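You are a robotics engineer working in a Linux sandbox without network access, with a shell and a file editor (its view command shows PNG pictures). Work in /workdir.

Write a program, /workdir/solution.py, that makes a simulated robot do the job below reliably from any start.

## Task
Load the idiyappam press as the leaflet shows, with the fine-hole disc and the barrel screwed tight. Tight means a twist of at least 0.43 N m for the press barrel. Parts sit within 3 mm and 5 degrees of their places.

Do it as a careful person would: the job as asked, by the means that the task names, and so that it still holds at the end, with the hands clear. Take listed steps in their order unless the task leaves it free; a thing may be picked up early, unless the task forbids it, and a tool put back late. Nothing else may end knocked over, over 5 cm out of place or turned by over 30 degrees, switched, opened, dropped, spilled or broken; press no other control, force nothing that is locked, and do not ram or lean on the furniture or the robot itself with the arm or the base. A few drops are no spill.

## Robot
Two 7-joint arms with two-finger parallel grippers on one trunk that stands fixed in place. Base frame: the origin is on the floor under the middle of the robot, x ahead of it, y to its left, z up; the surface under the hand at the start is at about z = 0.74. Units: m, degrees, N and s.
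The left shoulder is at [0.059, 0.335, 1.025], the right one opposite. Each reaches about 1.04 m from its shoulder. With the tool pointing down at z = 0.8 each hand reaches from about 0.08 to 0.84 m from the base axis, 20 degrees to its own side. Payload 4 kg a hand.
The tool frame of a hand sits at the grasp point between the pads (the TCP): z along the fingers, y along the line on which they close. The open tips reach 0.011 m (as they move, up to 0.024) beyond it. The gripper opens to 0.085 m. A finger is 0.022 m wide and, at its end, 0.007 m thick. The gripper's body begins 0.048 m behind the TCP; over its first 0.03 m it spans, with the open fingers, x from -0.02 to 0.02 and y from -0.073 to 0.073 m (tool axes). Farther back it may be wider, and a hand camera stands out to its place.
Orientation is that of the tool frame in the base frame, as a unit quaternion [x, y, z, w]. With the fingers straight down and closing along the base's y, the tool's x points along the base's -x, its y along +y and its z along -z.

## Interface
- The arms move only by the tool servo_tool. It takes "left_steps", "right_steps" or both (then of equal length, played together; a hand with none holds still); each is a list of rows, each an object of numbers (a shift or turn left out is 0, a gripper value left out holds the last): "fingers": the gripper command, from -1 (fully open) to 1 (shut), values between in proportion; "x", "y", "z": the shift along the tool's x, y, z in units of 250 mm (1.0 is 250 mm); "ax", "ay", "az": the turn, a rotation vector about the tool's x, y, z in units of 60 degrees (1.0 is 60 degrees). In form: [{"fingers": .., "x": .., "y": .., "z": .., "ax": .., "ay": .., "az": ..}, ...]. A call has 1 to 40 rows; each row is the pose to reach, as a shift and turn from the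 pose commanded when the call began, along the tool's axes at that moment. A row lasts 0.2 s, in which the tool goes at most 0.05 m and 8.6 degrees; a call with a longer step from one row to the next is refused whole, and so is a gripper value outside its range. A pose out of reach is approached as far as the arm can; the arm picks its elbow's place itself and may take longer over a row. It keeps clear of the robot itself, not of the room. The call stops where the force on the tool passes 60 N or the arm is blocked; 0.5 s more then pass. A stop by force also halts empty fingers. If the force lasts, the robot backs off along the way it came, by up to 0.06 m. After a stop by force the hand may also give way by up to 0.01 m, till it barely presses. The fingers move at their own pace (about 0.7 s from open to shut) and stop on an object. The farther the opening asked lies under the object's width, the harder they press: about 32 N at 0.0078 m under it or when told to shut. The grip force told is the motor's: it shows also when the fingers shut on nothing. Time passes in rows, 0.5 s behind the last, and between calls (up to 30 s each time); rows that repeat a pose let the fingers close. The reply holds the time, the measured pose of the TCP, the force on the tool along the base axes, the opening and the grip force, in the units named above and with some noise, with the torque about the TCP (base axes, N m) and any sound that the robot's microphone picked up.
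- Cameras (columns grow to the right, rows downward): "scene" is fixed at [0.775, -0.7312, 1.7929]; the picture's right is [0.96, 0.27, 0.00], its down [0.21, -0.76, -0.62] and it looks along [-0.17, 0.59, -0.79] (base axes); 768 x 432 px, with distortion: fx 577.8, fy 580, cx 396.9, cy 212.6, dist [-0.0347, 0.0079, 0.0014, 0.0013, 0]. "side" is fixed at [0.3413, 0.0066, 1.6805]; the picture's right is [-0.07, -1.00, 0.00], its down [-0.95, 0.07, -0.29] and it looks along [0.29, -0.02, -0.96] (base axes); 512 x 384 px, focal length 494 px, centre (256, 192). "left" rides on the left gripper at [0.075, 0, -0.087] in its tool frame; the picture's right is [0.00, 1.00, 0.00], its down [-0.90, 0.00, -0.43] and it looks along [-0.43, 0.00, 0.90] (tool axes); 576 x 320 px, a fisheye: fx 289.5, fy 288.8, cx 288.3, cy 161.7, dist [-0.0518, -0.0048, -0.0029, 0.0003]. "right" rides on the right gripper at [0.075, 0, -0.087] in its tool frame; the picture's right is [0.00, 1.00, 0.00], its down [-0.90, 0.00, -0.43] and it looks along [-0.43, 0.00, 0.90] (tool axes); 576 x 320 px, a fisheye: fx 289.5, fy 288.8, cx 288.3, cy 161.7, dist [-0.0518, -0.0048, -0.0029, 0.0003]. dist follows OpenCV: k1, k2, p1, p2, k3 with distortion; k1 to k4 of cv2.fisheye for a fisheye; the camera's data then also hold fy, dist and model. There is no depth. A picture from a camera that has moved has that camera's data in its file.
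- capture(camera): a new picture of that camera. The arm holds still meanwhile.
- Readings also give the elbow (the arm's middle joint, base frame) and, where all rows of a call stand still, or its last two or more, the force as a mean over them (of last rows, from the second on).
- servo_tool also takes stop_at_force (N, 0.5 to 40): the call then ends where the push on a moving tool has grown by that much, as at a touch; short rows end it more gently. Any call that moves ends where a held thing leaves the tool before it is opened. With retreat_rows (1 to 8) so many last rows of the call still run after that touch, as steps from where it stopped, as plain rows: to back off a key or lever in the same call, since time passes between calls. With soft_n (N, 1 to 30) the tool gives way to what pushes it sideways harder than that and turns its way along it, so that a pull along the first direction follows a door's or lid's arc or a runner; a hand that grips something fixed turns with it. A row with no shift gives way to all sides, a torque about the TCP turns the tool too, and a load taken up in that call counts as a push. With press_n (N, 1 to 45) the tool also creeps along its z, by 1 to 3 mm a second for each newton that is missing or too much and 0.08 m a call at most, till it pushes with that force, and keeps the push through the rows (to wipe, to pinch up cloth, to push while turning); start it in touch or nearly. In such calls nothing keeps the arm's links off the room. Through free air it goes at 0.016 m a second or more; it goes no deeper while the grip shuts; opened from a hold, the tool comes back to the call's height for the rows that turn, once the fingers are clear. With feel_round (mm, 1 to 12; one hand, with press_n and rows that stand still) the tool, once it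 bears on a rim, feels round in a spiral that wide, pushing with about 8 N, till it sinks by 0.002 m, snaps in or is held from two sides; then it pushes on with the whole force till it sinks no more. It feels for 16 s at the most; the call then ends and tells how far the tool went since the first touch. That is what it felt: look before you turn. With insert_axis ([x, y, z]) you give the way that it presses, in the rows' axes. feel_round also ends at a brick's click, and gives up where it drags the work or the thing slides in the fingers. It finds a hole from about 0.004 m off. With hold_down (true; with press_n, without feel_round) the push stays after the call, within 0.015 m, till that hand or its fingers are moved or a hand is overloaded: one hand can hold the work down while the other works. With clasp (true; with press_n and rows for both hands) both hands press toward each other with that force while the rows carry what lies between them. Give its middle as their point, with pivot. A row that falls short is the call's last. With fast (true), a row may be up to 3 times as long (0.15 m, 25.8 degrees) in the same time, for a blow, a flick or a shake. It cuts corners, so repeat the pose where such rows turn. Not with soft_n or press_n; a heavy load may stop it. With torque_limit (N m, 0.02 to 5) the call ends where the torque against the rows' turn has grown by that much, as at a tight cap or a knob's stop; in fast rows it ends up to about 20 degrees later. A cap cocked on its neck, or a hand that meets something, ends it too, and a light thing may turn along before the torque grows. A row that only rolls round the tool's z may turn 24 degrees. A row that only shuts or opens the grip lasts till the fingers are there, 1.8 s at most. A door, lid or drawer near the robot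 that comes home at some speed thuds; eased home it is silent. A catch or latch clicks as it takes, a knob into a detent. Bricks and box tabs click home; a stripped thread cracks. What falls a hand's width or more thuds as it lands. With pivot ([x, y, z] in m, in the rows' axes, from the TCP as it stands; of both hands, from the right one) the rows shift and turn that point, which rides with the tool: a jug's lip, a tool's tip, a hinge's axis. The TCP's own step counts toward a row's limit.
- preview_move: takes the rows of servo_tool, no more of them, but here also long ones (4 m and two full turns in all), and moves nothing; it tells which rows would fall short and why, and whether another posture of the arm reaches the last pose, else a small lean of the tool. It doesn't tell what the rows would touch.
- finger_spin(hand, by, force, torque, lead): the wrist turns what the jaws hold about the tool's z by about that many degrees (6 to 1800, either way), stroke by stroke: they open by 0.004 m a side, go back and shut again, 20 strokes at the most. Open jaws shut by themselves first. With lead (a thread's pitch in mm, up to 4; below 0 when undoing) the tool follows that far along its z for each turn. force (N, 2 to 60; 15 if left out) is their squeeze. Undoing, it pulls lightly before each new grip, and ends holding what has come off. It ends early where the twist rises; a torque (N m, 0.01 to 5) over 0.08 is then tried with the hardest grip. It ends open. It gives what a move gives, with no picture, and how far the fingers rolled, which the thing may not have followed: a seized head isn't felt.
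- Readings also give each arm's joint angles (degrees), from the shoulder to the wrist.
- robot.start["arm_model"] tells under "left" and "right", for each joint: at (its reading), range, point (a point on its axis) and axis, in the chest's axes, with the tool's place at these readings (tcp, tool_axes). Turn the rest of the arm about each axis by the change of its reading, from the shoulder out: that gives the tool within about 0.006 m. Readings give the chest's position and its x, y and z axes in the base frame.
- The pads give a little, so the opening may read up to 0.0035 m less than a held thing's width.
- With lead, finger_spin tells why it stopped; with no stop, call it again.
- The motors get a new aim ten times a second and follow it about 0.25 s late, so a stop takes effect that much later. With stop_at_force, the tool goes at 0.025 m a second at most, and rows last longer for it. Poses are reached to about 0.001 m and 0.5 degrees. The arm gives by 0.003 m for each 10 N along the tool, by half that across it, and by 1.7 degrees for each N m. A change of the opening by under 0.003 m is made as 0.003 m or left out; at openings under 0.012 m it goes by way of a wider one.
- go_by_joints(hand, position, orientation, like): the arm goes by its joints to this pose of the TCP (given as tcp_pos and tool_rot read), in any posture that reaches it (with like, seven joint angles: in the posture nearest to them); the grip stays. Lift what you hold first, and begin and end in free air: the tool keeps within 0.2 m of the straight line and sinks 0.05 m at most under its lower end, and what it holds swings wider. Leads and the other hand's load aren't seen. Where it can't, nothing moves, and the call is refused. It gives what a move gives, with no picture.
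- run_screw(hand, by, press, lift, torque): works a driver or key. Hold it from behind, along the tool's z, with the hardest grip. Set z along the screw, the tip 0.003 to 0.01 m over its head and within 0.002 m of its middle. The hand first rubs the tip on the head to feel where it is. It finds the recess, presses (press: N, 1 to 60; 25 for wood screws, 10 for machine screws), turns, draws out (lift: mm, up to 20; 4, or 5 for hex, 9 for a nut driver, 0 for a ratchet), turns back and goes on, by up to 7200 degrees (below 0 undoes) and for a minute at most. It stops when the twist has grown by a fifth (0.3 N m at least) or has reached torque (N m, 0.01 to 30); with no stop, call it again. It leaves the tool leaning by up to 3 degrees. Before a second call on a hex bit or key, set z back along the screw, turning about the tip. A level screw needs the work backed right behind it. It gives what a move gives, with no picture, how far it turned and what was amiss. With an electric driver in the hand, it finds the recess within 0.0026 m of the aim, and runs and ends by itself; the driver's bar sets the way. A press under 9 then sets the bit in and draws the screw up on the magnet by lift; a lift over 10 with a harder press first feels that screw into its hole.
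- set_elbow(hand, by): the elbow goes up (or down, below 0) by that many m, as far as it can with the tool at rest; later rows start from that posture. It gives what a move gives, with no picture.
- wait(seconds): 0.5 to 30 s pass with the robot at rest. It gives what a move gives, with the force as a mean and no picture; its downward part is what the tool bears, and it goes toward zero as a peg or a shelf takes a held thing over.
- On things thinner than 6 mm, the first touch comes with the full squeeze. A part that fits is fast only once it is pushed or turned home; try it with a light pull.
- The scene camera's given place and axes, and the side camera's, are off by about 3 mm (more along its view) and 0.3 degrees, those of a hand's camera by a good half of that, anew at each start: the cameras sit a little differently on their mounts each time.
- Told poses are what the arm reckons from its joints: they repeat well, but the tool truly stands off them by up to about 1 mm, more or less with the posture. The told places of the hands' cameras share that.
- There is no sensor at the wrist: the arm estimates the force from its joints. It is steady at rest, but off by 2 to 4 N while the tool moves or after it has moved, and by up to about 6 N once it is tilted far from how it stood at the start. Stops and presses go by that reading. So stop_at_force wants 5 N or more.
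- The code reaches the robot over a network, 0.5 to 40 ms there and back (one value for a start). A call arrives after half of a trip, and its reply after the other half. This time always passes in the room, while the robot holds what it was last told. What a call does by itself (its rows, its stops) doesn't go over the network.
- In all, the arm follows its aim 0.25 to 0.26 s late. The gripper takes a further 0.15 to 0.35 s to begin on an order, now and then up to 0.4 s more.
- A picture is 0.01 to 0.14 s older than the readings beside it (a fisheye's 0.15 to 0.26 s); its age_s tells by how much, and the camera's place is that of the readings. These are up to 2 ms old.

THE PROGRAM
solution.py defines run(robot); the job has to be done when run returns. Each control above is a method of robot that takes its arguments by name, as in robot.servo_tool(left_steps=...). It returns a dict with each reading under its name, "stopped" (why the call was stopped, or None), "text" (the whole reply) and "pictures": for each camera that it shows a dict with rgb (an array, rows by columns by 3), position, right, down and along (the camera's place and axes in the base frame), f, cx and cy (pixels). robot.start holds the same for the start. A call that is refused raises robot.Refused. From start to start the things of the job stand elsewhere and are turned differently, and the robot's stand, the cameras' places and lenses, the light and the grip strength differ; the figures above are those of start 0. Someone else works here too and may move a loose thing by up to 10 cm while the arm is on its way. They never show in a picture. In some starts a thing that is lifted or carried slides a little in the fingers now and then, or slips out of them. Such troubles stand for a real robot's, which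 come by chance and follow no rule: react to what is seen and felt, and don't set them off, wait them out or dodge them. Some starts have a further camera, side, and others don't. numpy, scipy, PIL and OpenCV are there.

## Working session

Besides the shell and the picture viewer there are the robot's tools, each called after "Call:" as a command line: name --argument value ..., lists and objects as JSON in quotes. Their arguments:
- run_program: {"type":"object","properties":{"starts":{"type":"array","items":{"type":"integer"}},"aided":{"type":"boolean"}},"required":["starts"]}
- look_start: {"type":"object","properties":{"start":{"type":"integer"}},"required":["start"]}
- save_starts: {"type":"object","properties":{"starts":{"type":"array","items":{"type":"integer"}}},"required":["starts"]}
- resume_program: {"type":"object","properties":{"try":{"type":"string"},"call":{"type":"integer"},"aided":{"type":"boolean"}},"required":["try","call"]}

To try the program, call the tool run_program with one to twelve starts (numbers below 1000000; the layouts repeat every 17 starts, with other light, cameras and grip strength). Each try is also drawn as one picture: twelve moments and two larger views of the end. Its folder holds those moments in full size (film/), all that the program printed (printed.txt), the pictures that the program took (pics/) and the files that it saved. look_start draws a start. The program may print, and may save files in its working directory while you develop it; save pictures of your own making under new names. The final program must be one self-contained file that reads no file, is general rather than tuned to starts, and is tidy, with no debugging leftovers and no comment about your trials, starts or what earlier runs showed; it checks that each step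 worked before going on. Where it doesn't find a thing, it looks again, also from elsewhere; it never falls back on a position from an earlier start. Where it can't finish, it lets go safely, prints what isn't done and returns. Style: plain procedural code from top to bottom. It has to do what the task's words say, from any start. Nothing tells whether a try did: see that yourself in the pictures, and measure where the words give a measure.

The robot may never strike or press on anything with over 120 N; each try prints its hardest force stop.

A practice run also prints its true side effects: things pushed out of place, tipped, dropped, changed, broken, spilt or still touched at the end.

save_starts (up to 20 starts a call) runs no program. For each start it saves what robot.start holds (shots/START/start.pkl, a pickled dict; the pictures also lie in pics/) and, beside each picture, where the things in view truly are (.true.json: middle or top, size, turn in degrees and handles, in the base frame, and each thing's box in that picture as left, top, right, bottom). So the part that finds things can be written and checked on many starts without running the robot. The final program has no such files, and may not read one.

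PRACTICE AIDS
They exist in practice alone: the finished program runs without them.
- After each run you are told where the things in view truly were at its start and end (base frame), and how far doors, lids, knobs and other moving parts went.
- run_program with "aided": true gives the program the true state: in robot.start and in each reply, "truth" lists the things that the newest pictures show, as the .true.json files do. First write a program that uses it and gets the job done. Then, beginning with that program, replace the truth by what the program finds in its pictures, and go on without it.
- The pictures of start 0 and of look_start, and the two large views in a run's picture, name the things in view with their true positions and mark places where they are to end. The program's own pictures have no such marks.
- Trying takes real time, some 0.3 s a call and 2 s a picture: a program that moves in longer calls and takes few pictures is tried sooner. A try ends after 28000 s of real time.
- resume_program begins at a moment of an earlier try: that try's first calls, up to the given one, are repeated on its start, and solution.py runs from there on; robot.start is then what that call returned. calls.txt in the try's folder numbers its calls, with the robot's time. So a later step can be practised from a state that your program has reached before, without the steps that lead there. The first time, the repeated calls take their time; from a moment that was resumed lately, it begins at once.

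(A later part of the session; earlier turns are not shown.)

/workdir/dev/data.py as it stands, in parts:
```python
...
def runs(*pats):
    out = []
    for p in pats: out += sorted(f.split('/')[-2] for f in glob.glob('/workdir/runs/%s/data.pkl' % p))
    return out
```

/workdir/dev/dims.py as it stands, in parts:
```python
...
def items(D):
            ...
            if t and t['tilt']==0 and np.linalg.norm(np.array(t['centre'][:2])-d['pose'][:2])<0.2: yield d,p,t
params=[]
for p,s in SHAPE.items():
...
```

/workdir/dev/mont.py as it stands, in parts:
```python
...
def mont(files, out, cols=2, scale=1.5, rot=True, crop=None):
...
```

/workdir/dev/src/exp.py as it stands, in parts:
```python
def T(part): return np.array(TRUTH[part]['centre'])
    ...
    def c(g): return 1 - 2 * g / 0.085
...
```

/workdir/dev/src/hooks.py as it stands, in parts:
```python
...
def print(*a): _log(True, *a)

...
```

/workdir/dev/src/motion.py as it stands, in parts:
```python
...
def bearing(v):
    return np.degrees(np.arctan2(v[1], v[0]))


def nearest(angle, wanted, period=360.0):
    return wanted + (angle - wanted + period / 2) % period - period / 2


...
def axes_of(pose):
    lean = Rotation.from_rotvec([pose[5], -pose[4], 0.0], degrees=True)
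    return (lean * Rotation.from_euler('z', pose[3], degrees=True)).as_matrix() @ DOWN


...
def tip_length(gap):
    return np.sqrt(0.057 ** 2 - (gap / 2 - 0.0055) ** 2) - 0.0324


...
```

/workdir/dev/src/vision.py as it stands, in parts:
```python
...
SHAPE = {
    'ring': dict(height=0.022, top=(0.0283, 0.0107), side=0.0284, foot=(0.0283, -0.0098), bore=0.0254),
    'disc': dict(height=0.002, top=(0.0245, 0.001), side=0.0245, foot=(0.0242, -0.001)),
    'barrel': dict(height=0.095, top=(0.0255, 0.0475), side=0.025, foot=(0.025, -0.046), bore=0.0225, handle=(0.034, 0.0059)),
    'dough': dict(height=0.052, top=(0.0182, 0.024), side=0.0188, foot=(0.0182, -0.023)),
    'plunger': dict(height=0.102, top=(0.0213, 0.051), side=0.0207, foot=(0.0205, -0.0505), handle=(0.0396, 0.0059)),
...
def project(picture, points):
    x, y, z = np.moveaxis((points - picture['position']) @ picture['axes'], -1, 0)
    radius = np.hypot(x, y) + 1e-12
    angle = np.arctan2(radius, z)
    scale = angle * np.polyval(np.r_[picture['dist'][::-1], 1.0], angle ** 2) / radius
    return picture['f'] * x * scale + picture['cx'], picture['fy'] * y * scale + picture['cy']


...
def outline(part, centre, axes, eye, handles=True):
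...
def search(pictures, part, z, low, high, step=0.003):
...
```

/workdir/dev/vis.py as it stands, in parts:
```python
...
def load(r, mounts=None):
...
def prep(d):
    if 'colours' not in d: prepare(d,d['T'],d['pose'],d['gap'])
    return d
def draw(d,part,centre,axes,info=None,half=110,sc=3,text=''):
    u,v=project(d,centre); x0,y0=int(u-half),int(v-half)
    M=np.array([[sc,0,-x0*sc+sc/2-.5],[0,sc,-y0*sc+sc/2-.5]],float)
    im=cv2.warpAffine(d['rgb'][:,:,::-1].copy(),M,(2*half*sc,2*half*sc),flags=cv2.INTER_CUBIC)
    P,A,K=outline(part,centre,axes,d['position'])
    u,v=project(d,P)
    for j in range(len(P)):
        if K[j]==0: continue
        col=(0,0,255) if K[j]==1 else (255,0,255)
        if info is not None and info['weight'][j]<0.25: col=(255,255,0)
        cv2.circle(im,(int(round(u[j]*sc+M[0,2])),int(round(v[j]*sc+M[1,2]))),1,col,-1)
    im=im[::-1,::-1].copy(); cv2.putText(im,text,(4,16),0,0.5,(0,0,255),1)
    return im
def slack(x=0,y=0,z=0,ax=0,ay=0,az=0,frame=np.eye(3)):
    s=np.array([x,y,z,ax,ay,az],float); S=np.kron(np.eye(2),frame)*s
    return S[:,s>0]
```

```bash
cd /workdir/dev; cat > e3.py <<'E'
from vis import *
ims=[]
for r in ['017_start2','018_start16','018_start5','018_start9','018_start15','018_start21']:
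    D=load(r); P=[prep(D[0]),prep(D[1])]
    im=[d['rgb'][:,:,::-1].copy() for d in P]
    for part,col in zip(SHAPE,[(0,0,255),(255,0,255),(255,255,0),(0,0,0),(0,255,255)]):
        t=D[1]['all_truth'][part]; c=np.array(t['centre'])
        F,n=search(P,part,c[2],(0.33,-0.45),(0.9,0.45))
        others=[np.array(D[1]['all_truth'][k]['centre']) for k in ('star disc','slot disc')] if part=='disc' else []
        bad=[f for f in F if min(np.linalg.norm(f[1]-o) for o in others+[c])>0.015]
        for d,i in zip(P,im):
            p,a,k=outline(part,bad[0][1],bad[0][2],d['position']); u,v=project(d,p[k>0])
            for x,y in zip(u,v): cv2.circle(i,(int(x),int(y)),0,col,-1)
    ims+=im
mont.mont(ims,'../v/a.png',3,1.1,True)
E
python e3.py
```

```text
(no output)
```

View /workdir/v/a.png

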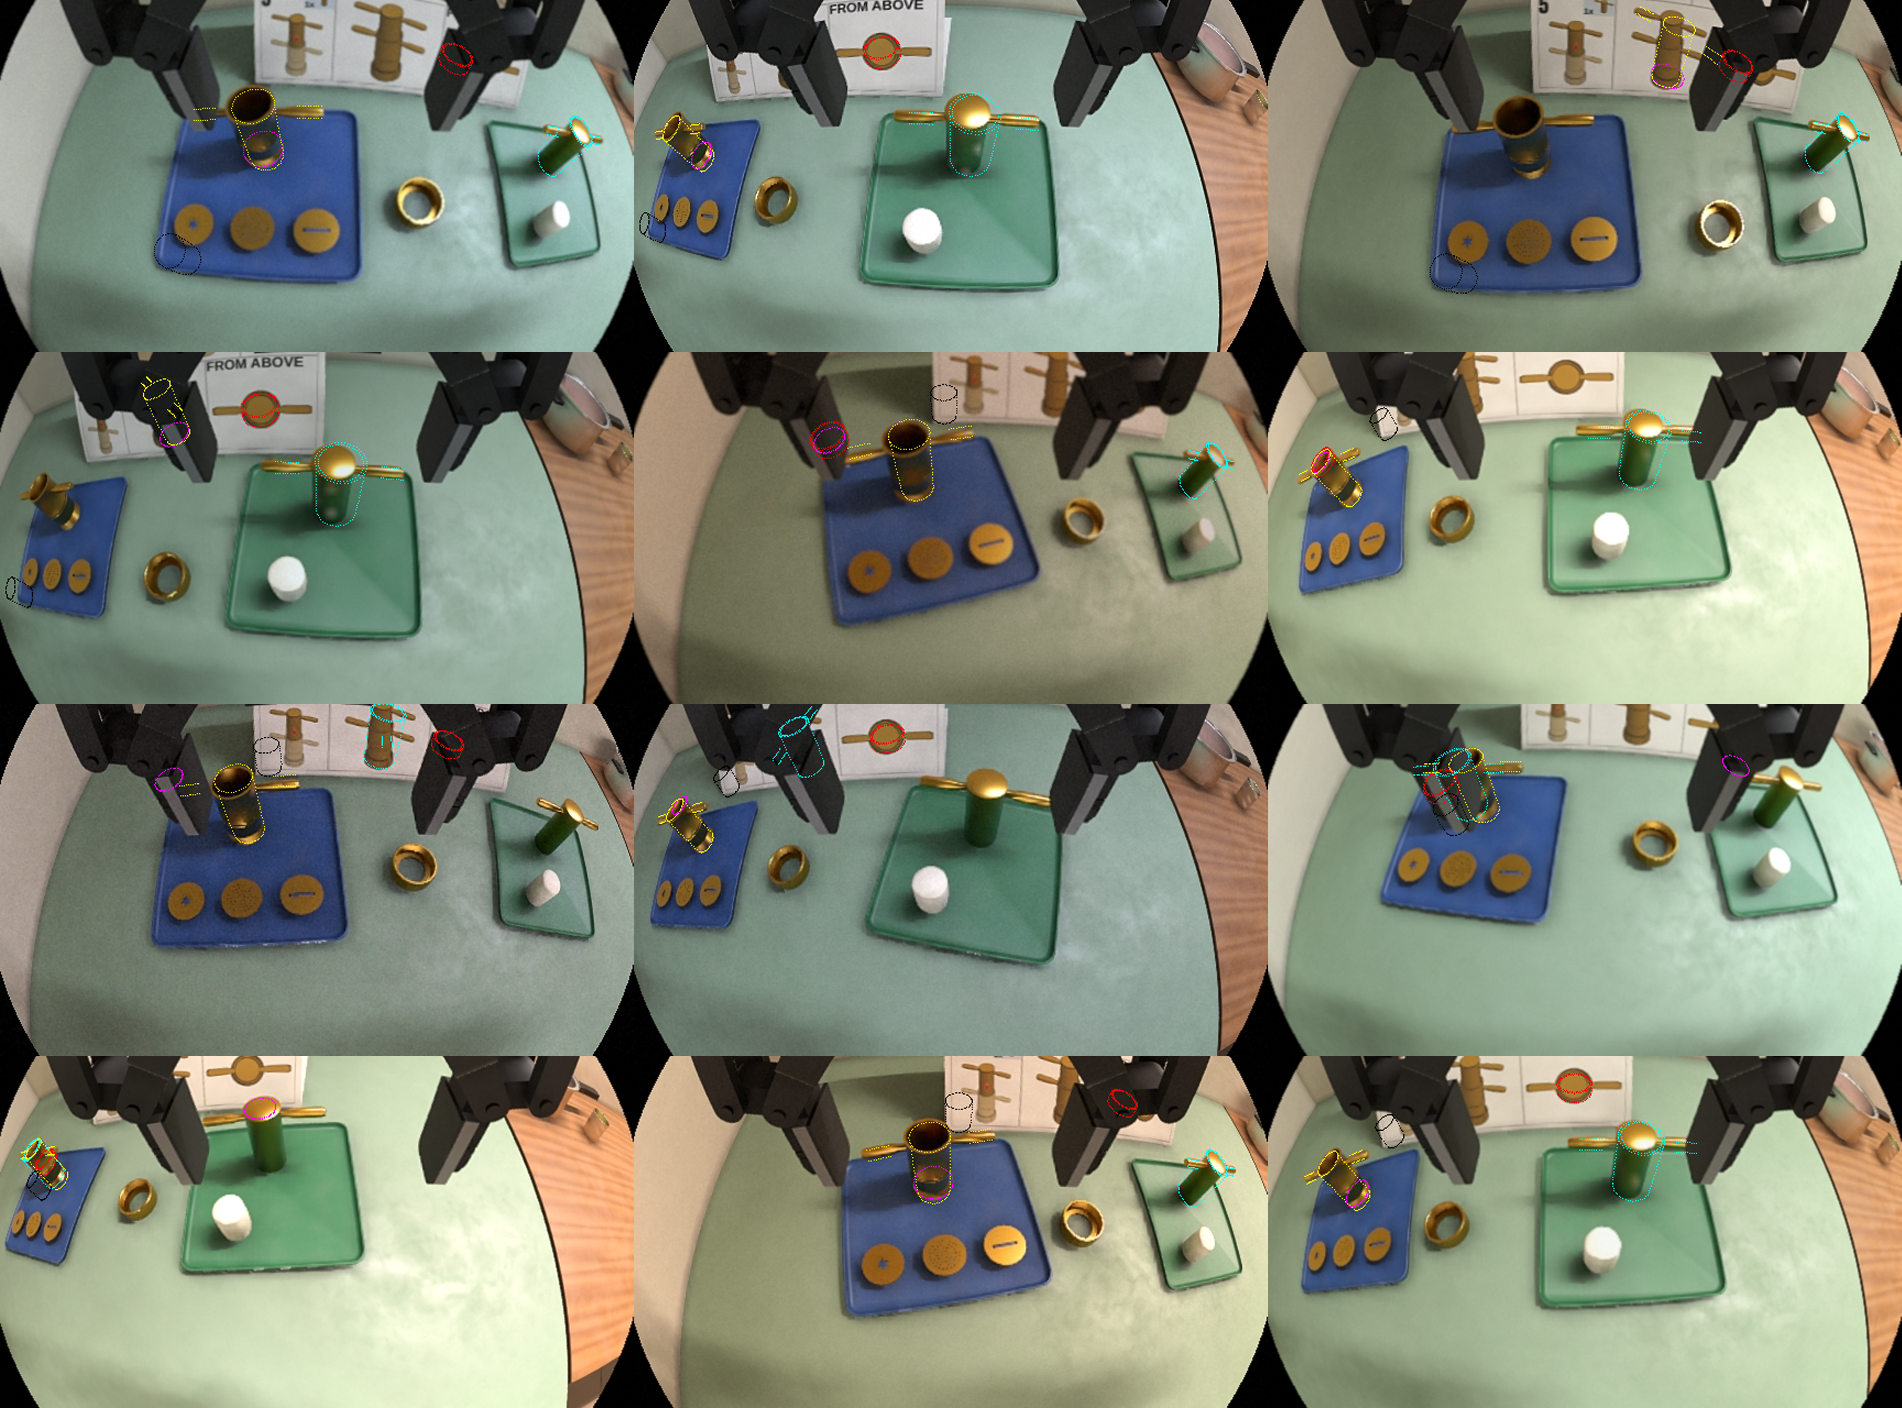

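```bash
cd /workdir/dev; cat > src/vision.py <<'E'

TABLE = 0.74
UP = np.array([0.0, 0.0, 1.0])
SHAPE = {
    'ring': dict(height=0.022, top=(0.0283, 0.0107), side=0.0284, foot=(0.0283, -0.0098), bore=0.0254),
    'disc': dict(height=0.002, top=(0.0245, 0.001), side=0.0245, foot=(0.0242, -0.001)),
    'barrel': dict(height=0.095, top=(0.0255, 0.0475), side=0.025, foot=(0.025, -0.046), bore=0.0225, handle=0.034),
    'dough': dict(height=0.052, top=(0.0182, 0.024), side=0.0188, foot=(0.0182, -0.023)),
    'plunger': dict(height=0.102, top=(0.0213, 0.051), side=0.0207, foot=(0.0205, -0.0505), handle=0.0396),
}
SHAPE['press'] = dict(SHAPE['barrel'], foot=(0.0283, -0.054))
HIDDEN, SHARP, FAINT = 0, 1, 2
GOLD, WHITE, LIGHT, CLEAR = 0, 1, 2, 3


def unit(v):
    return v / (np.linalg.norm(v, axis=-1, keepdims=True) + 1e-12)


def turned(yaw):
    return Rotation.from_rotvec(np.multiply.outer(yaw, UP), degrees=True).as_matrix()


def circle(radius, z, count):
    angle = np.arange(count) * 2 * np.pi / count
    return np.stack([radius * np.cos(angle), radius * np.sin(angle), z + 0 * angle], -1)


def project(picture, points):
    x, y, z = np.moveaxis((points - picture['position']) @ picture['axes'], -1, 0)
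    radius = np.hypot(x, y) + 1e-12
    angle = np.arctan2(radius, z)
    scale = angle * np.polyval(np.r_[picture['dist'][::-1], 1.0], angle ** 2) / radius
    return picture['f'] * x * scale + picture['cx'] - 0.5, picture['fy'] * y * scale + picture['cy'] - 0.5


def colours_at(picture, points):
    u, v = (w.reshape(-1, w.shape[-1]).astype(np.float32) for w in project(picture, points))
    rows = [cv2.remap(picture['colours'], u[i:i + 30000], v[i:i + 30000], cv2.INTER_LINEAR,
                      borderMode=cv2.BORDER_REPLICATE) for i in range(0, len(u), 30000)]
    return np.concatenate(rows).reshape(points.shape[:-1] + (4,))


def prepare(picture, table_colour, tool, gap):
    log = np.log(cv2.GaussianBlur(picture['rgb'] * (128 / table_colour), (0, 0), 0.7) + 15)
    red, green, blue = np.moveaxis(log, -1, 0)
    clear = np.zeros(red.shape, np.uint8)
    cv2.circle(clear, (int(picture['cx']), int(picture['cy'])), 280, 1, -1)
    clear[:2] = clear[-2:] = 0
    tip = tip_length(gap)
    for side in (-1, 1):
        for x, y, z in (((-0.011, 0.011), (0.0, 0.009), (-0.05, 0.0)), ((-0.018, 0.018), (0.002, 0.04), (-0.09, -0.047))):
            box = np.array([[a, side * (gap / 2 + b), tip + c] for a in x for b in y for c in z])
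            corners = np.stack(project(picture, tool[:3] + box @ axes_of(tool).T), -1)
            cv2.fillConvexPoly(clear, cv2.convexHull(corners.round().astype(np.int32)), 0)
    white = 2 * (red + blue) - 4 * green - 2 * np.maximum(np.abs(red - blue) - 0.2, 0)
    picture['colours'] = np.dstack([red - blue, np.maximum(white, -0.5), log.mean(-1), clear]).astype(np.float32)
    return picture


def end_edge(radius, z, side, eye):
    radial = circle(1.0, 0.0, 48)
    faces_seen = (eye @ radial.T > radius) * 1 + (side * (eye[..., 2:] - z) > 0)
    return [radius * radial + z * UP, np.cross(UP, radial), radial + side * UP, faces_seen]


def side_edges(radius, low, high, eye, count, kind):
    distance = np.hypot(eye[..., :1], eye[..., 1:2])
    spread = np.arccos(np.minimum(1, radius / distance)) * np.repeat([-1, 1], count)
    angle = np.arctan2(eye[..., 1:2], eye[..., :1]) + spread
    radial = np.stack([np.cos(angle), np.sin(angle), 0 * angle], -1)
    heights = np.tile(np.linspace(low, high, count + 2)[1:-1], 2)
    return [radius * radial + heights[:, None] * UP, UP, radial, np.where(spread != 0, kind, HIDDEN)]


def outline(part, centre, axes, eye, handles=True):
    shape = SHAPE[part]
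    local_eye = np.einsum('...j,...jk->...k', eye - centre, axes)
    mirror = 'handle' in shape
    top, foot = end_edge(*shape['top'], 1, local_eye), end_edge(*shape['foot'], -1, local_eye)
    if mirror:
        top[3] = np.minimum(top[3], SHARP)
    if part == 'plunger':
        foot[3] = np.where(foot[3], FAINT, HIDDEN)
    edges = [top, foot, side_edges(shape['side'], shape['foot'][1], shape['top'][1], local_eye,
                                   int(shape['height'] / 0.0061), FAINT if mirror else SHARP)]
    if 'bore' in shape:
        edges.append(end_edge(shape['bore'], shape['top'][1], 1, local_eye)[:3] + [np.full(48, FAINT)])
    if mirror and handles:
        for side in (-1, 1):
            frame, root = np.array([[0.0, side, 0], [0, 0, 1], [side, 0, 0]]), shape['handle'] * UP
            points, tangent, outward, kind = side_edges(0.0059, 0.04, 0.069, (local_eye - root) @ frame.T, 10, SHARP)
            edges.append([points @ frame + root, tangent @ frame, outward @ frame, kind])
    sizes = [local_eye.shape[:-1] + edge[3].shape[-1:] for edge in edges]
    points, tangent, outward = (np.concatenate([np.broadcast_to(edge[i], size + (3,)) for edge, size in zip(edges, sizes)], -2)
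                                @ np.swapaxes(axes, -1, -2) for i in range(3))
    kind = np.concatenate([np.broadcast_to(edge[3], size) for edge, size in zip(edges, sizes)], -1)
    points = points + centre[..., None, :]
    across = unit(np.cross(tangent, points - eye))
    across *= np.sign(np.sum(across * outward, -1, keepdims=True))
    return points, across, kind, np.linalg.norm(points - eye, axis=-1)


def tint(part):
    return WHITE if part == 'dough' else GOLD


def match(pictures, part, centres, axes, handles=True):
    total, seen = 0.0, 0.0
    for picture in pictures:
        points, across, kind, distance = outline(part, centres, axes, picture['position'], handles)
        step = across * (2.2 * distance / picture['f'])[..., None]
        inside, outside = colours_at(picture, points - step), colours_at(picture, points + step)
        share = (kind == SHARP) * (outside[..., CLEAR] > 0.5) / np.sum(kind == SHARP, -1, keepdims=True)
        contrast = np.clip((inside - outside)[..., tint(part)] / 0.4, -0.5, 1)
        total = total + np.sum(share * contrast, -1) * face_fits(picture, part, centres, axes)
        seen = seen + np.sum(share, -1)
    return total / np.maximum(seen, min(1.5, 0.7 * len(pictures)))


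def face_fits(picture, part, centres, axes):
    if 'handle' not in SHAPE[part] or np.min(axes[..., 2, 2]) < 0.7:
        return 1.0
    radius, z = SHAPE[part]['top']
    middle, rim = (np.median(colours_at(picture, centres[..., None, :] + circle(r, z, 12) @ np.swapaxes(axes, -1, -2))[..., LIGHT], -1)
                   for r in (0.4 * radius, 0.94 * radius))
    hollow = np.clip((rim - middle - 0.1) / 0.3, 0, 1)
    return 1 - 0.4 * (hollow if part == 'plunger' else 1 - hollow)


def fine_holes(picture, centre, axes):
    points = np.array([circle(radius, 0.001, 120) for radius in np.linspace(0.008, 0.017, 19)])
    light = colours_at(picture, centre + points @ axes.T)[..., LIGHT]
    dots = cv2.morphologyEx(light, cv2.MORPH_BLACKHAT, np.ones((9, 13), np.uint8))
    return np.sort(dots.reshape(19, 8, 15).max((0, 2)))


def search(pictures, part, stances, around, reach, step=0.003):
    offsets = np.stack(np.meshgrid(*[np.arange(-reach, reach, step)] * 2), -1).reshape(-1, 2)
    places = around[:2] + offsets[np.linalg.norm(offsets, axis=1) < reach]
    places = places[(places[:, 0] > 0.3) & (places[:, 0] < 0.88)]
    radius, top = SHAPE[part]['top']
    spins = turned(np.arange(0, 180, 3) if 'handle' in SHAPE[part] else np.zeros(1))
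    found = []
    for z, axes in stances:
        grid = np.c_[places, np.full(len(places), z)]
        rim = grid[:, None] + circle(0.9 * radius, top - 0.001, 12) @ axes.T
        likely = np.zeros(len(grid), bool)
        for picture in pictures:
            values = colours_at(picture, rim)
            likely |= np.sum((values[..., tint(part)] > 0.3) & (values[..., CLEAR] > 0.5), 1) >= 7
        grid = grid[likely]
        score = match(pictures, part, grid, axes, handles=False) if len(grid) else np.zeros(1)
        for _ in range(6):
            if score.max() < 0.3:
                break
            centre = grid[score.argmax()]
            score[np.linalg.norm(grid - centre, axis=1) < 0.012] = 0
            scores = match(pictures, part, np.tile(centre, (len(spins), 1)), axes @ spins)
            found.append((scores.max(), centre, axes @ spins[scores.argmax()]))
    return sorted(found, key=lambda item: -item[0])


def fit(picture, part, centre, axes, slack, widths=(5, 4, 3, 2, 1.5, 1.2, 1.2), full=False):
    offsets = np.arange(-12, 12.1, 0.5)
    places = (offsets[1:] + offsets[:-1]) / 2
    start_centre, start_axes, amounts = centre, axes, np.zeros(slack.shape[1])
    for width in widths:
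        points, across, kind, distance = outline(part, centre, axes, picture['position'])
        pixel = distance[:, None] / picture['f']
        values = colours_at(picture, points[:, None] + (across * pixel)[:, None] * offsets[:, None])
        steps = 2 * (values[:, :-1] - values[:, 1:])
        colour = np.where(kind[:, None] == SHARP, np.maximum(steps[..., tint(part)], 0), 0.5 * steps[..., tint(part)])
        near = (colour ** 2 + 0.5 * steps[..., LIGHT] ** 2) * np.exp(-0.5 * (places / width) ** 2)
        found = near @ places / (near.sum(1) + 1e-9)
        weight = near.max(1) / (near.max(1) + 0.08 ** 2) / (1 + (2 * found / width) ** 2)
        weight *= np.choose(kind, [0, 1, 0.5]) * values[:, len(offsets) // 2, CLEAR]
        lever = np.hstack([across, np.radians(np.cross(points - centre, across))]) / pixel @ slack
        amounts += np.linalg.solve((lever.T * weight) @ lever + np.eye(len(amounts)), (lever.T * weight) @ found - amounts)
        centre = start_centre + slack[:3] @ amounts
        axes = Rotation.from_rotvec(slack[3:] @ amounts, degrees=True).as_matrix() @ start_axes
    if full: return centre, axes, weight[kind == 1].mean(), dict(points=points, across=across, kind=kind, found=found, weight=weight, pixel=pixel[:, 0])
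    return centre, axes
E
sed -i 's/P,A,K=outline(/P,A,K,_=outline(/' vis.py
cat > e2.py <<'E'
from vis import *
import time
for r in data.runs('014*','017*','018*'):
    D=load(r); P=[prep(D[0]),prep(D[1])]; out=r[4:].ljust(8); t0=time.time()
    for part in list(SHAPE)[:5]:
        t=D[1]['all_truth'][part]; c=np.array(t['centre'])
        F=search(P,part,[(c[2],np.eye(3))],np.array([0.6,0]),0.45)
        good=[f for f in F if np.linalg.norm(f[1]-c)<0.008]
        others=[np.array(D[1]['all_truth'][k]['centre']) for k in ('star disc','slot disc')] if part=='disc' else []
        bad=[f for f in F if min(np.linalg.norm(f[1]-o) for o in others+[c])>0.015]
        out+=' | %s %.2f/%.2f'%(part[:2],good[0][0] if good else -1,bad[0][0] if bad else 0)
        if 'handle' in SHAPE[part] and good: out+=' %3.0f'%nearest(bearing(good[0][2][:2,0])-t['yaw'],0,180)
    H=[[d for d in D if d['tag']==tag][0] for tag in ('survey','high disc','hover disc')] if any(d['tag']=='high disc' for d in D) else []
    for d in H:
        out+=' |'
        for k in ('disc','star disc','slot disc'):
            c=fit(prep(d),'disc',np.array(d['all_truth'][k]['centre']),np.eye(3),slack(.005,.005))[0]
            out+=' %.2f'%fine_holes(d,c,np.eye(3))[2]
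    print(out,'%.1fs'%(time.time()-t0))
E
python e2.py
```

```text
start0   | ri 1.00/0.67 | di 1.00/0.68 | ba 0.89/0.45   2 | do 0.87/0.53 | pl 0.82/0.48   1 | 0.10 0.06 0.05 | 0.33 0.06 0.09 | 0.66 0.08 0.10 2.3s
start1   | ri 0.96/0.57 | di 1.00/0.68 | ba 0.87/0.39  -1 | do 0.79/0.51 | pl 0.78/0.57   0 | 0.07 0.02 0.03 | 0.22 0.02 0.03 | 0.51 0.03 0.03 2.3s
start10  | ri 0.98/0.77 | di 1.00/0.66 | ba 0.87/0.44  -1 | do 0.96/0.39 | pl 0.71/0.44   1 | 0.10 0.04 0.04 | 0.35 0.05 0.08 | 0.72 0.05 0.07 1.7s
start14  | ri 1.00/0.67 | di 1.00/0.00 | ba 0.61/0.61   1 | do 0.91/0.40 | pl 0.84/0.69   0 | 0.07 0.02 0.03 | 0.23 0.04 0.06 | 0.63 0.05 0.06 2.0s
start2   | ri 0.99/0.66 | di 1.00/0.71 | ba 0.82/0.41   1 | do 0.85/0.53 | pl 0.89/0.48  -1 | 0.06 0.03 0.03 | 0.19 0.04 0.05 | 0.45 0.04 0.05 2.3s
start3   | ri 1.00/0.62 | di 1.00/0.62 | ba 0.90/0.00  -2 | do 0.76/0.50 | pl 0.79/0.57  -1 | 0.06 0.05 0.03 | 0.26 0.05 0.08 | 0.56 0.05 0.07 1.8s
start4   | ri 1.00/0.68 | di 1.00/0.70 | ba 0.89/0.41  -1 | do 0.88/0.59 | pl 0.85/0.48  -2 | 0.07 0.03 0.03 | 0.28 0.03 0.03 | 0.61 0.04 0.04 2.2s
start10  | ri 0.98/0.78 | di 1.00/0.62 | ba 0.91/0.54   2 | do 0.96/0.39 | pl 0.73/0.39   1 | 0.10 0.04 0.05 | 0.33 0.05 0.07 | 0.71 0.05 0.07 1.7s
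start11  | ri 1.00/0.71 | di 1.00/0.55 | ba 0.92/0.41   2 | do 0.81/0.53 | pl 0.84/0.47  -1 | 0.05 0.01 0.02 | 0.21 0.02 0.03 | 0.49 0.03 0.03 2.0s
start12  | ri 1.00/0.61 | di 1.00/0.61 | ba 0.89/0.37   1 | do 0.86/0.54 | pl 0.75/0.48  -1 | 0.05 0.03 0.02 | 0.19 0.04 0.06 | 0.47 0.04 0.06 2.2s
start13  | ri 0.98/0.59 | di 1.00/0.73 | ba 0.75/0.43  -2 | do 0.89/0.54 | pl 0.84/0.49  -3 | 0.07 0.04 0.04 | 0.24 0.04 0.05 | 0.58 0.04 0.09 2.4s
start15  | ri 1.00/0.67 | di 1.00/0.78 | ba 0.59/0.50   2 | do 0.87/0.46 | pl 0.81/0.70   0 | 0.05 0.01 0.03 | 0.20 0.02 0.03 | 0.47 0.03 0.04 1.9s
start16  | ri 0.92/0.67 | di 1.00/0.68 | ba 0.84/0.42   0 | do 0.86/0.54 | pl 0.88/0.43   0 | 0.08 0.03 0.03 | 0.28 0.03 0.03 | 0.68 0.03 0.08 2.0s
start21  | ri 0.99/0.58 | di 1.00/0.74 | ba 0.91/0.43   2 | do 0.82/0.60 | pl -1.00/0.69 | 0.09 0.03 0.04 | 0.29 0.03 0.03 | 0.67 0.04 0.05 1.7s
start5   | ri 0.97/0.62 | di 1.00/0.00 | ba 0.90/0.53   1 | do 0.79/0.56 | pl 0.67/0.48   1 | 0.06 0.04 0.03 | 0.20 0.04 0.05 | 0.46 0.04 0.05 1.7s
start6   | ri 0.93/0.73 | di 1.00/0.66 | ba 0.87/0.59   3 | do 0.91/0.43 | pl 0.83/0.54   0 | 0.06 0.03 0.03 | 0.25 0.04 0.04 | 0.58 0.03 0.05 1.2s
start7   | ri 0.93/0.66 | di 1.00/0.75 | ba 0.88/0.42   0 | do 0.86/0.54 | pl 0.85/0.50   1 | 0.07 0.03 0.02 | 0.29 0.03 0.03 | 0.62 0.04 0.05 1.8s
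start8   | ri 0.99/0.66 | di 1.00/0.00 | ba 0.80/0.44   1 | do 0.82/0.54 | pl 0.86/0.48   1 | 0.12 0.03 0.02 | 0.38 0.03 0.05 | 0.78 0.03 0.05 1.6s
start9   | ri 1.00/0.66 | di 1.00/0.72 | ba 0.79/0.48  -1 | do 0.88/0.58 | pl 0.74/0.57   0 | 0.12 0.04 0.06 | 0.35 0.07 0.11 | 0.70 0.05 0.11 1.9s
```

```bash
cd /workdir/dev; sed -i "s/^params=\[\]/del SHAPE['press']\nparams=[]/; s/range(6):\$/range(4):/" dims.py; grep -n "range(" dims.py | head -3; python dims.py
cat > e4.py <<'E'
from vis import *
import pickle, collections
mounts=pickle.load(open('mounts.pkl','rb'))
res=collections.defaultdict(list); rng=np.random.default_rng(0)
for r in data.runs('014*','017*','018*'):
    if (r,'left') not in mounts: continue
    D=load(r,mounts)
    for d in D:
        w=d['tag'].split(); T=axes_of(d['pose'])
        if w[0] in('high','hover','grasp'): part=name=w[1]
        elif d['tag'] in('placed ring','placed disc'): part=name='ring'
        elif d['tag'] in('stroke','placed dough'): part,name='press','barrel'
        elif d['tag']=='placed plunger': part=name='plunger'
        else: continue
        t=d['truth'].get(name)
        if not t or t['tilt'] or np.linalg.norm(np.array(t['centre'][:2])-d['pose'][:2])>0.02: continue
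        c=np.array(t['centre']); hd='handle' in SHAPE[part]; prep(d)
        c2,A=fit(d,part,c+np.r_[rng.uniform(-.002,.002,2),0],turned(t['yaw']+rng.uniform(-2,2)),slack(.01,.01,0,0,0,5 if hd else 0))
        c3,A3=fit(d,part,c2,A,slack(.01,.01,.01,0,0,5 if hd else 0))
        res[d['tag']].append(np.r_[T.T@(c2-c)*1000,nearest(bearing(A[:2,0])-t['yaw'],0,180)*hd,(c3-c)[2]*1000,match([d],part,c2,A)])
for k,v in res.items():
    v=np.array(v)[:,[0,1,3,4,5]]; print(k.ljust(15),len(v),'mean',v.mean(0),'sd',v.std(0),'max',np.abs(v[:,:4]).max(0),'min match %.2f'%v[:,4].min())
E
python e4.py
```

```text
32:for it in range(4):
49:            for j in range(3): cols.append(-X@T[:,j]/px*1e-3); idx.append(k0+j)
50:            for j in range(3): cols.append(-np.radians(np.cross(P-d['position'],X)@T[:,j])/px); idx.append(k0+3+j)
0 step 1.242628417739586
1 step 0.20916947549333742
2 step 0.08698796102534115
3 step 0.05939061347823265
ring {'height': 22.0, 'top': [28.24, 10.88], 'side': 28.38, 'foot': [28.32, -9.5], 'bore': 25.45}
disc {'height': 2.0, 'top': [24.65, 1.0], 'side': 24.5, 'foot': [24.09, -1.0]}
barrel {'height': 95.0, 'top': [25.62, 47.5], 'side': 25.06, 'foot': [25.21, -44.97], 'bore': 22.55, 'handle': 33.99}
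dough {'height': 52.0, 'top': [18.2, 24.3], 'side': 18.79, 'foot': [18.25, -21.57]}
plunger {'height': 102.0, 'top': [21.41, 51.0], 'side': 20.66, 'foot': [20.52, -50.27], 'handle': 39.94}
013_start0 [-0.01  1.11 -0.    0.12  0.03  0.07] [ 1.09  1.56 -0.48 -0.03  0.07 -0.06]
014_start0 [0.18 1.34 0.04 0.18 0.01 0.06] [ 0.89  1.11 -0.47 -0.01  0.03 -0.1 ]
017_start1 [-0.63 -1.2   0.37 -0.14  0.19 -0.15] [-3.69 -0.37  0.09 -0.04  0.04  0.02]
017_start10 [-1.23  0.99  2.87  0.06 -0.03  0.01] [ 2.09  0.71 -6.52  0.    0.19  0.19]
[-0.6   0.16  0.18  0.03  0.03 -0.02] [1.45 1.56 1.92 0.13 0.17 0.15]
high ring       20 mean [-0.4  -0.03  0.   -7.93  0.96] sd [0.81 0.42 0.   1.64 0.05] max [ 2.23  0.94  0.   10.9 ] min match 0.85
hover ring      20 mean [ 0.25 -0.05  0.   -0.77  0.91] sd [0.62 0.5  0.   0.66 0.08] max [1.72 1.46 0.   2.05] min match 0.77
grasp ring      20 mean [-0.15 -0.04  0.    0.46  0.97] sd [0.6  0.52 0.   0.53 0.03] max [1.38 1.38 0.   1.37] min match 0.91
placed ring     18 mean [-0.18  0.07  0.   -1.44  0.88] sd [0.48 0.58 0.   0.9  0.08] max [1.25 1.05 0.   3.27] min match 0.78
high disc       21 mean [-0.48  0.23  0.   -0.19  0.99] sd [0.53 0.72 0.   1.84 0.03] max [1.68 1.5  0.   5.79] min match 0.88
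hover disc      21 mean [-0.57  0.28  0.    0.45  0.98] sd [0.37 0.39 0.   0.76 0.05] max [1.12 1.2  0.   1.77] min match 0.80
grasp disc      21 mean [-0.6   0.18  0.    0.96  0.98] sd [0.3  0.53 0.   0.41 0.06] max [1.08 1.12 0.   1.71] min match 0.80
placed disc     17 mean [ 0.11  0.03  0.   -0.31  0.95] sd [0.57 0.59 0.   0.24 0.02] max [1.02 1.05 0.   0.75] min match 0.91
high barrel     20 mean [-0.53 -0.21  0.07  1.06  0.92] sd [0.56 0.38 0.15 0.35 0.01] max [1.55 1.   0.31 1.71] min match 0.90
hover barrel    20 mean [ 0.43  0.4  -0.01 -0.26  0.93] sd [0.54 0.4  0.16 0.59 0.01] max [1.14 1.21 0.34 1.45] min match 0.92
grasp barrel    20 mean [-0.11 -0.15 -0.01  0.66  0.95] sd [0.84 0.38 0.16 0.41 0.01] max [2.76 0.79 0.31 1.13] min match 0.94
stroke          57 mean [ 0.02 -0.02 -0.07 -1.27  0.96] sd [0.93 0.88 0.28 0.73 0.01] max [2.94 2.62 0.61 3.26] min match 0.94
high dough      23 mean [-0.63 -0.    0.   -1.04  0.87] sd [0.54 0.57 0.   4.69 0.1 ] max [ 1.77  1.13  0.   13.73] min match 0.63
hover dough     23 mean [-0.37 -0.26  0.   -1.51  0.85] sd [0.47 0.79 0.   3.17 0.13] max [ 1.08  2.33  0.   10.11] min match 0.56
grasp dough     23 mean [-0.71 -0.1   0.   -1.11  0.88] sd [0.36 0.87 0.   1.75 0.14] max [1.41 2.64 0.   5.5 ] min match 0.56
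placed dough    13 mean [ -0.91  -0.15   0.17 -14.74   0.74] sd [0.41 0.49 0.28 1.17 0.07] max [ 1.43  1.02  0.6  16.64] min match 0.61
high plunger    17 mean [-0.17  0.05  0.15  1.19  0.95] sd [0.57 0.55 0.26 0.44 0.01] max [1.36 0.93 0.56 1.82] min match 0.94
hover plunger   17 mean [ 0.83 -0.37  0.16 -0.23  0.95] sd [0.56 0.44 0.22 0.69 0.01] max [2.08 1.13 0.47 1.75] min match 0.94
grasp plunger   17 mean [0.49 0.06 0.14 0.12 0.89] sd [0.33 0.28 0.2  0.28 0.01] max [1.19 0.44 0.38 0.53] min match 0.88
placed plunger  15 mean [ 0.08 -0.11  0.09  1.04  0.88] sd [0.49 0.42 0.21 1.57 0.07] max [1.15 0.64 0.47 5.52] min match 0.69
```

```bash
cd /workdir/dev; cat > e5.py <<'E'
from vis import *
import pickle
mounts=pickle.load(open('mounts.pkl','rb'))
ims=[];n=0
for r in data.runs('017*','018*'):
    if (r,'left') not in mounts: continue
    D=load(r,mounts)
    for d in D:
        if d['tag']=='placed dough' and n<2:
            t=d['truth']['barrel']; print(r,t); n+=1; prep(d)
            ims.append(draw(d,'press',np.array(t['centre']),turned(t['yaw']),half=80,text=r))
        if d['tag'] in('hover dough','high dough'):
            t=d['truth']['dough']; c=np.array(t['centre']); prep(d)
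            if np.linalg.norm(c[:2]-d['pose'][:2])>0.02 or t['tilt']: continue
            c2,A=fit(d,'dough',c,np.eye(3),slack(.01,.01)); m=match([d],'dough',c2,A)
            if m<0.7:
                ims.append(draw(d,'dough',c2,A,half=80,text=r+' %.2f'%m))
                e=dict(d); e['rgb']=np.repeat(np.clip(128+100*d['colours'][...,1:2],0,255).astype(np.uint8),3,2); ims.append(draw(e,'dough',c2,A,half=80))
print(len(ims)); mont.mont(ims[:12],'../v/a.png',4,.9,False)
E
python e5.py
```

```text
017_start1 {'name': 'press barrel', 'centre': [0.45, 0.0, 0.799], 'size': [0.149, 0.05, 0.095], 'yaw': 117.0, 'tilt': 0, 'foot_top_z': [0.752, 0.847]}
017_start14 {'name': 'press barrel', 'centre': [0.452, 0.0, 0.799], 'size': [0.149, 0.05, 0.095], 'yaw': 119.0, 'tilt': 0, 'foot_top_z': [0.752, 0.847]}
16
```

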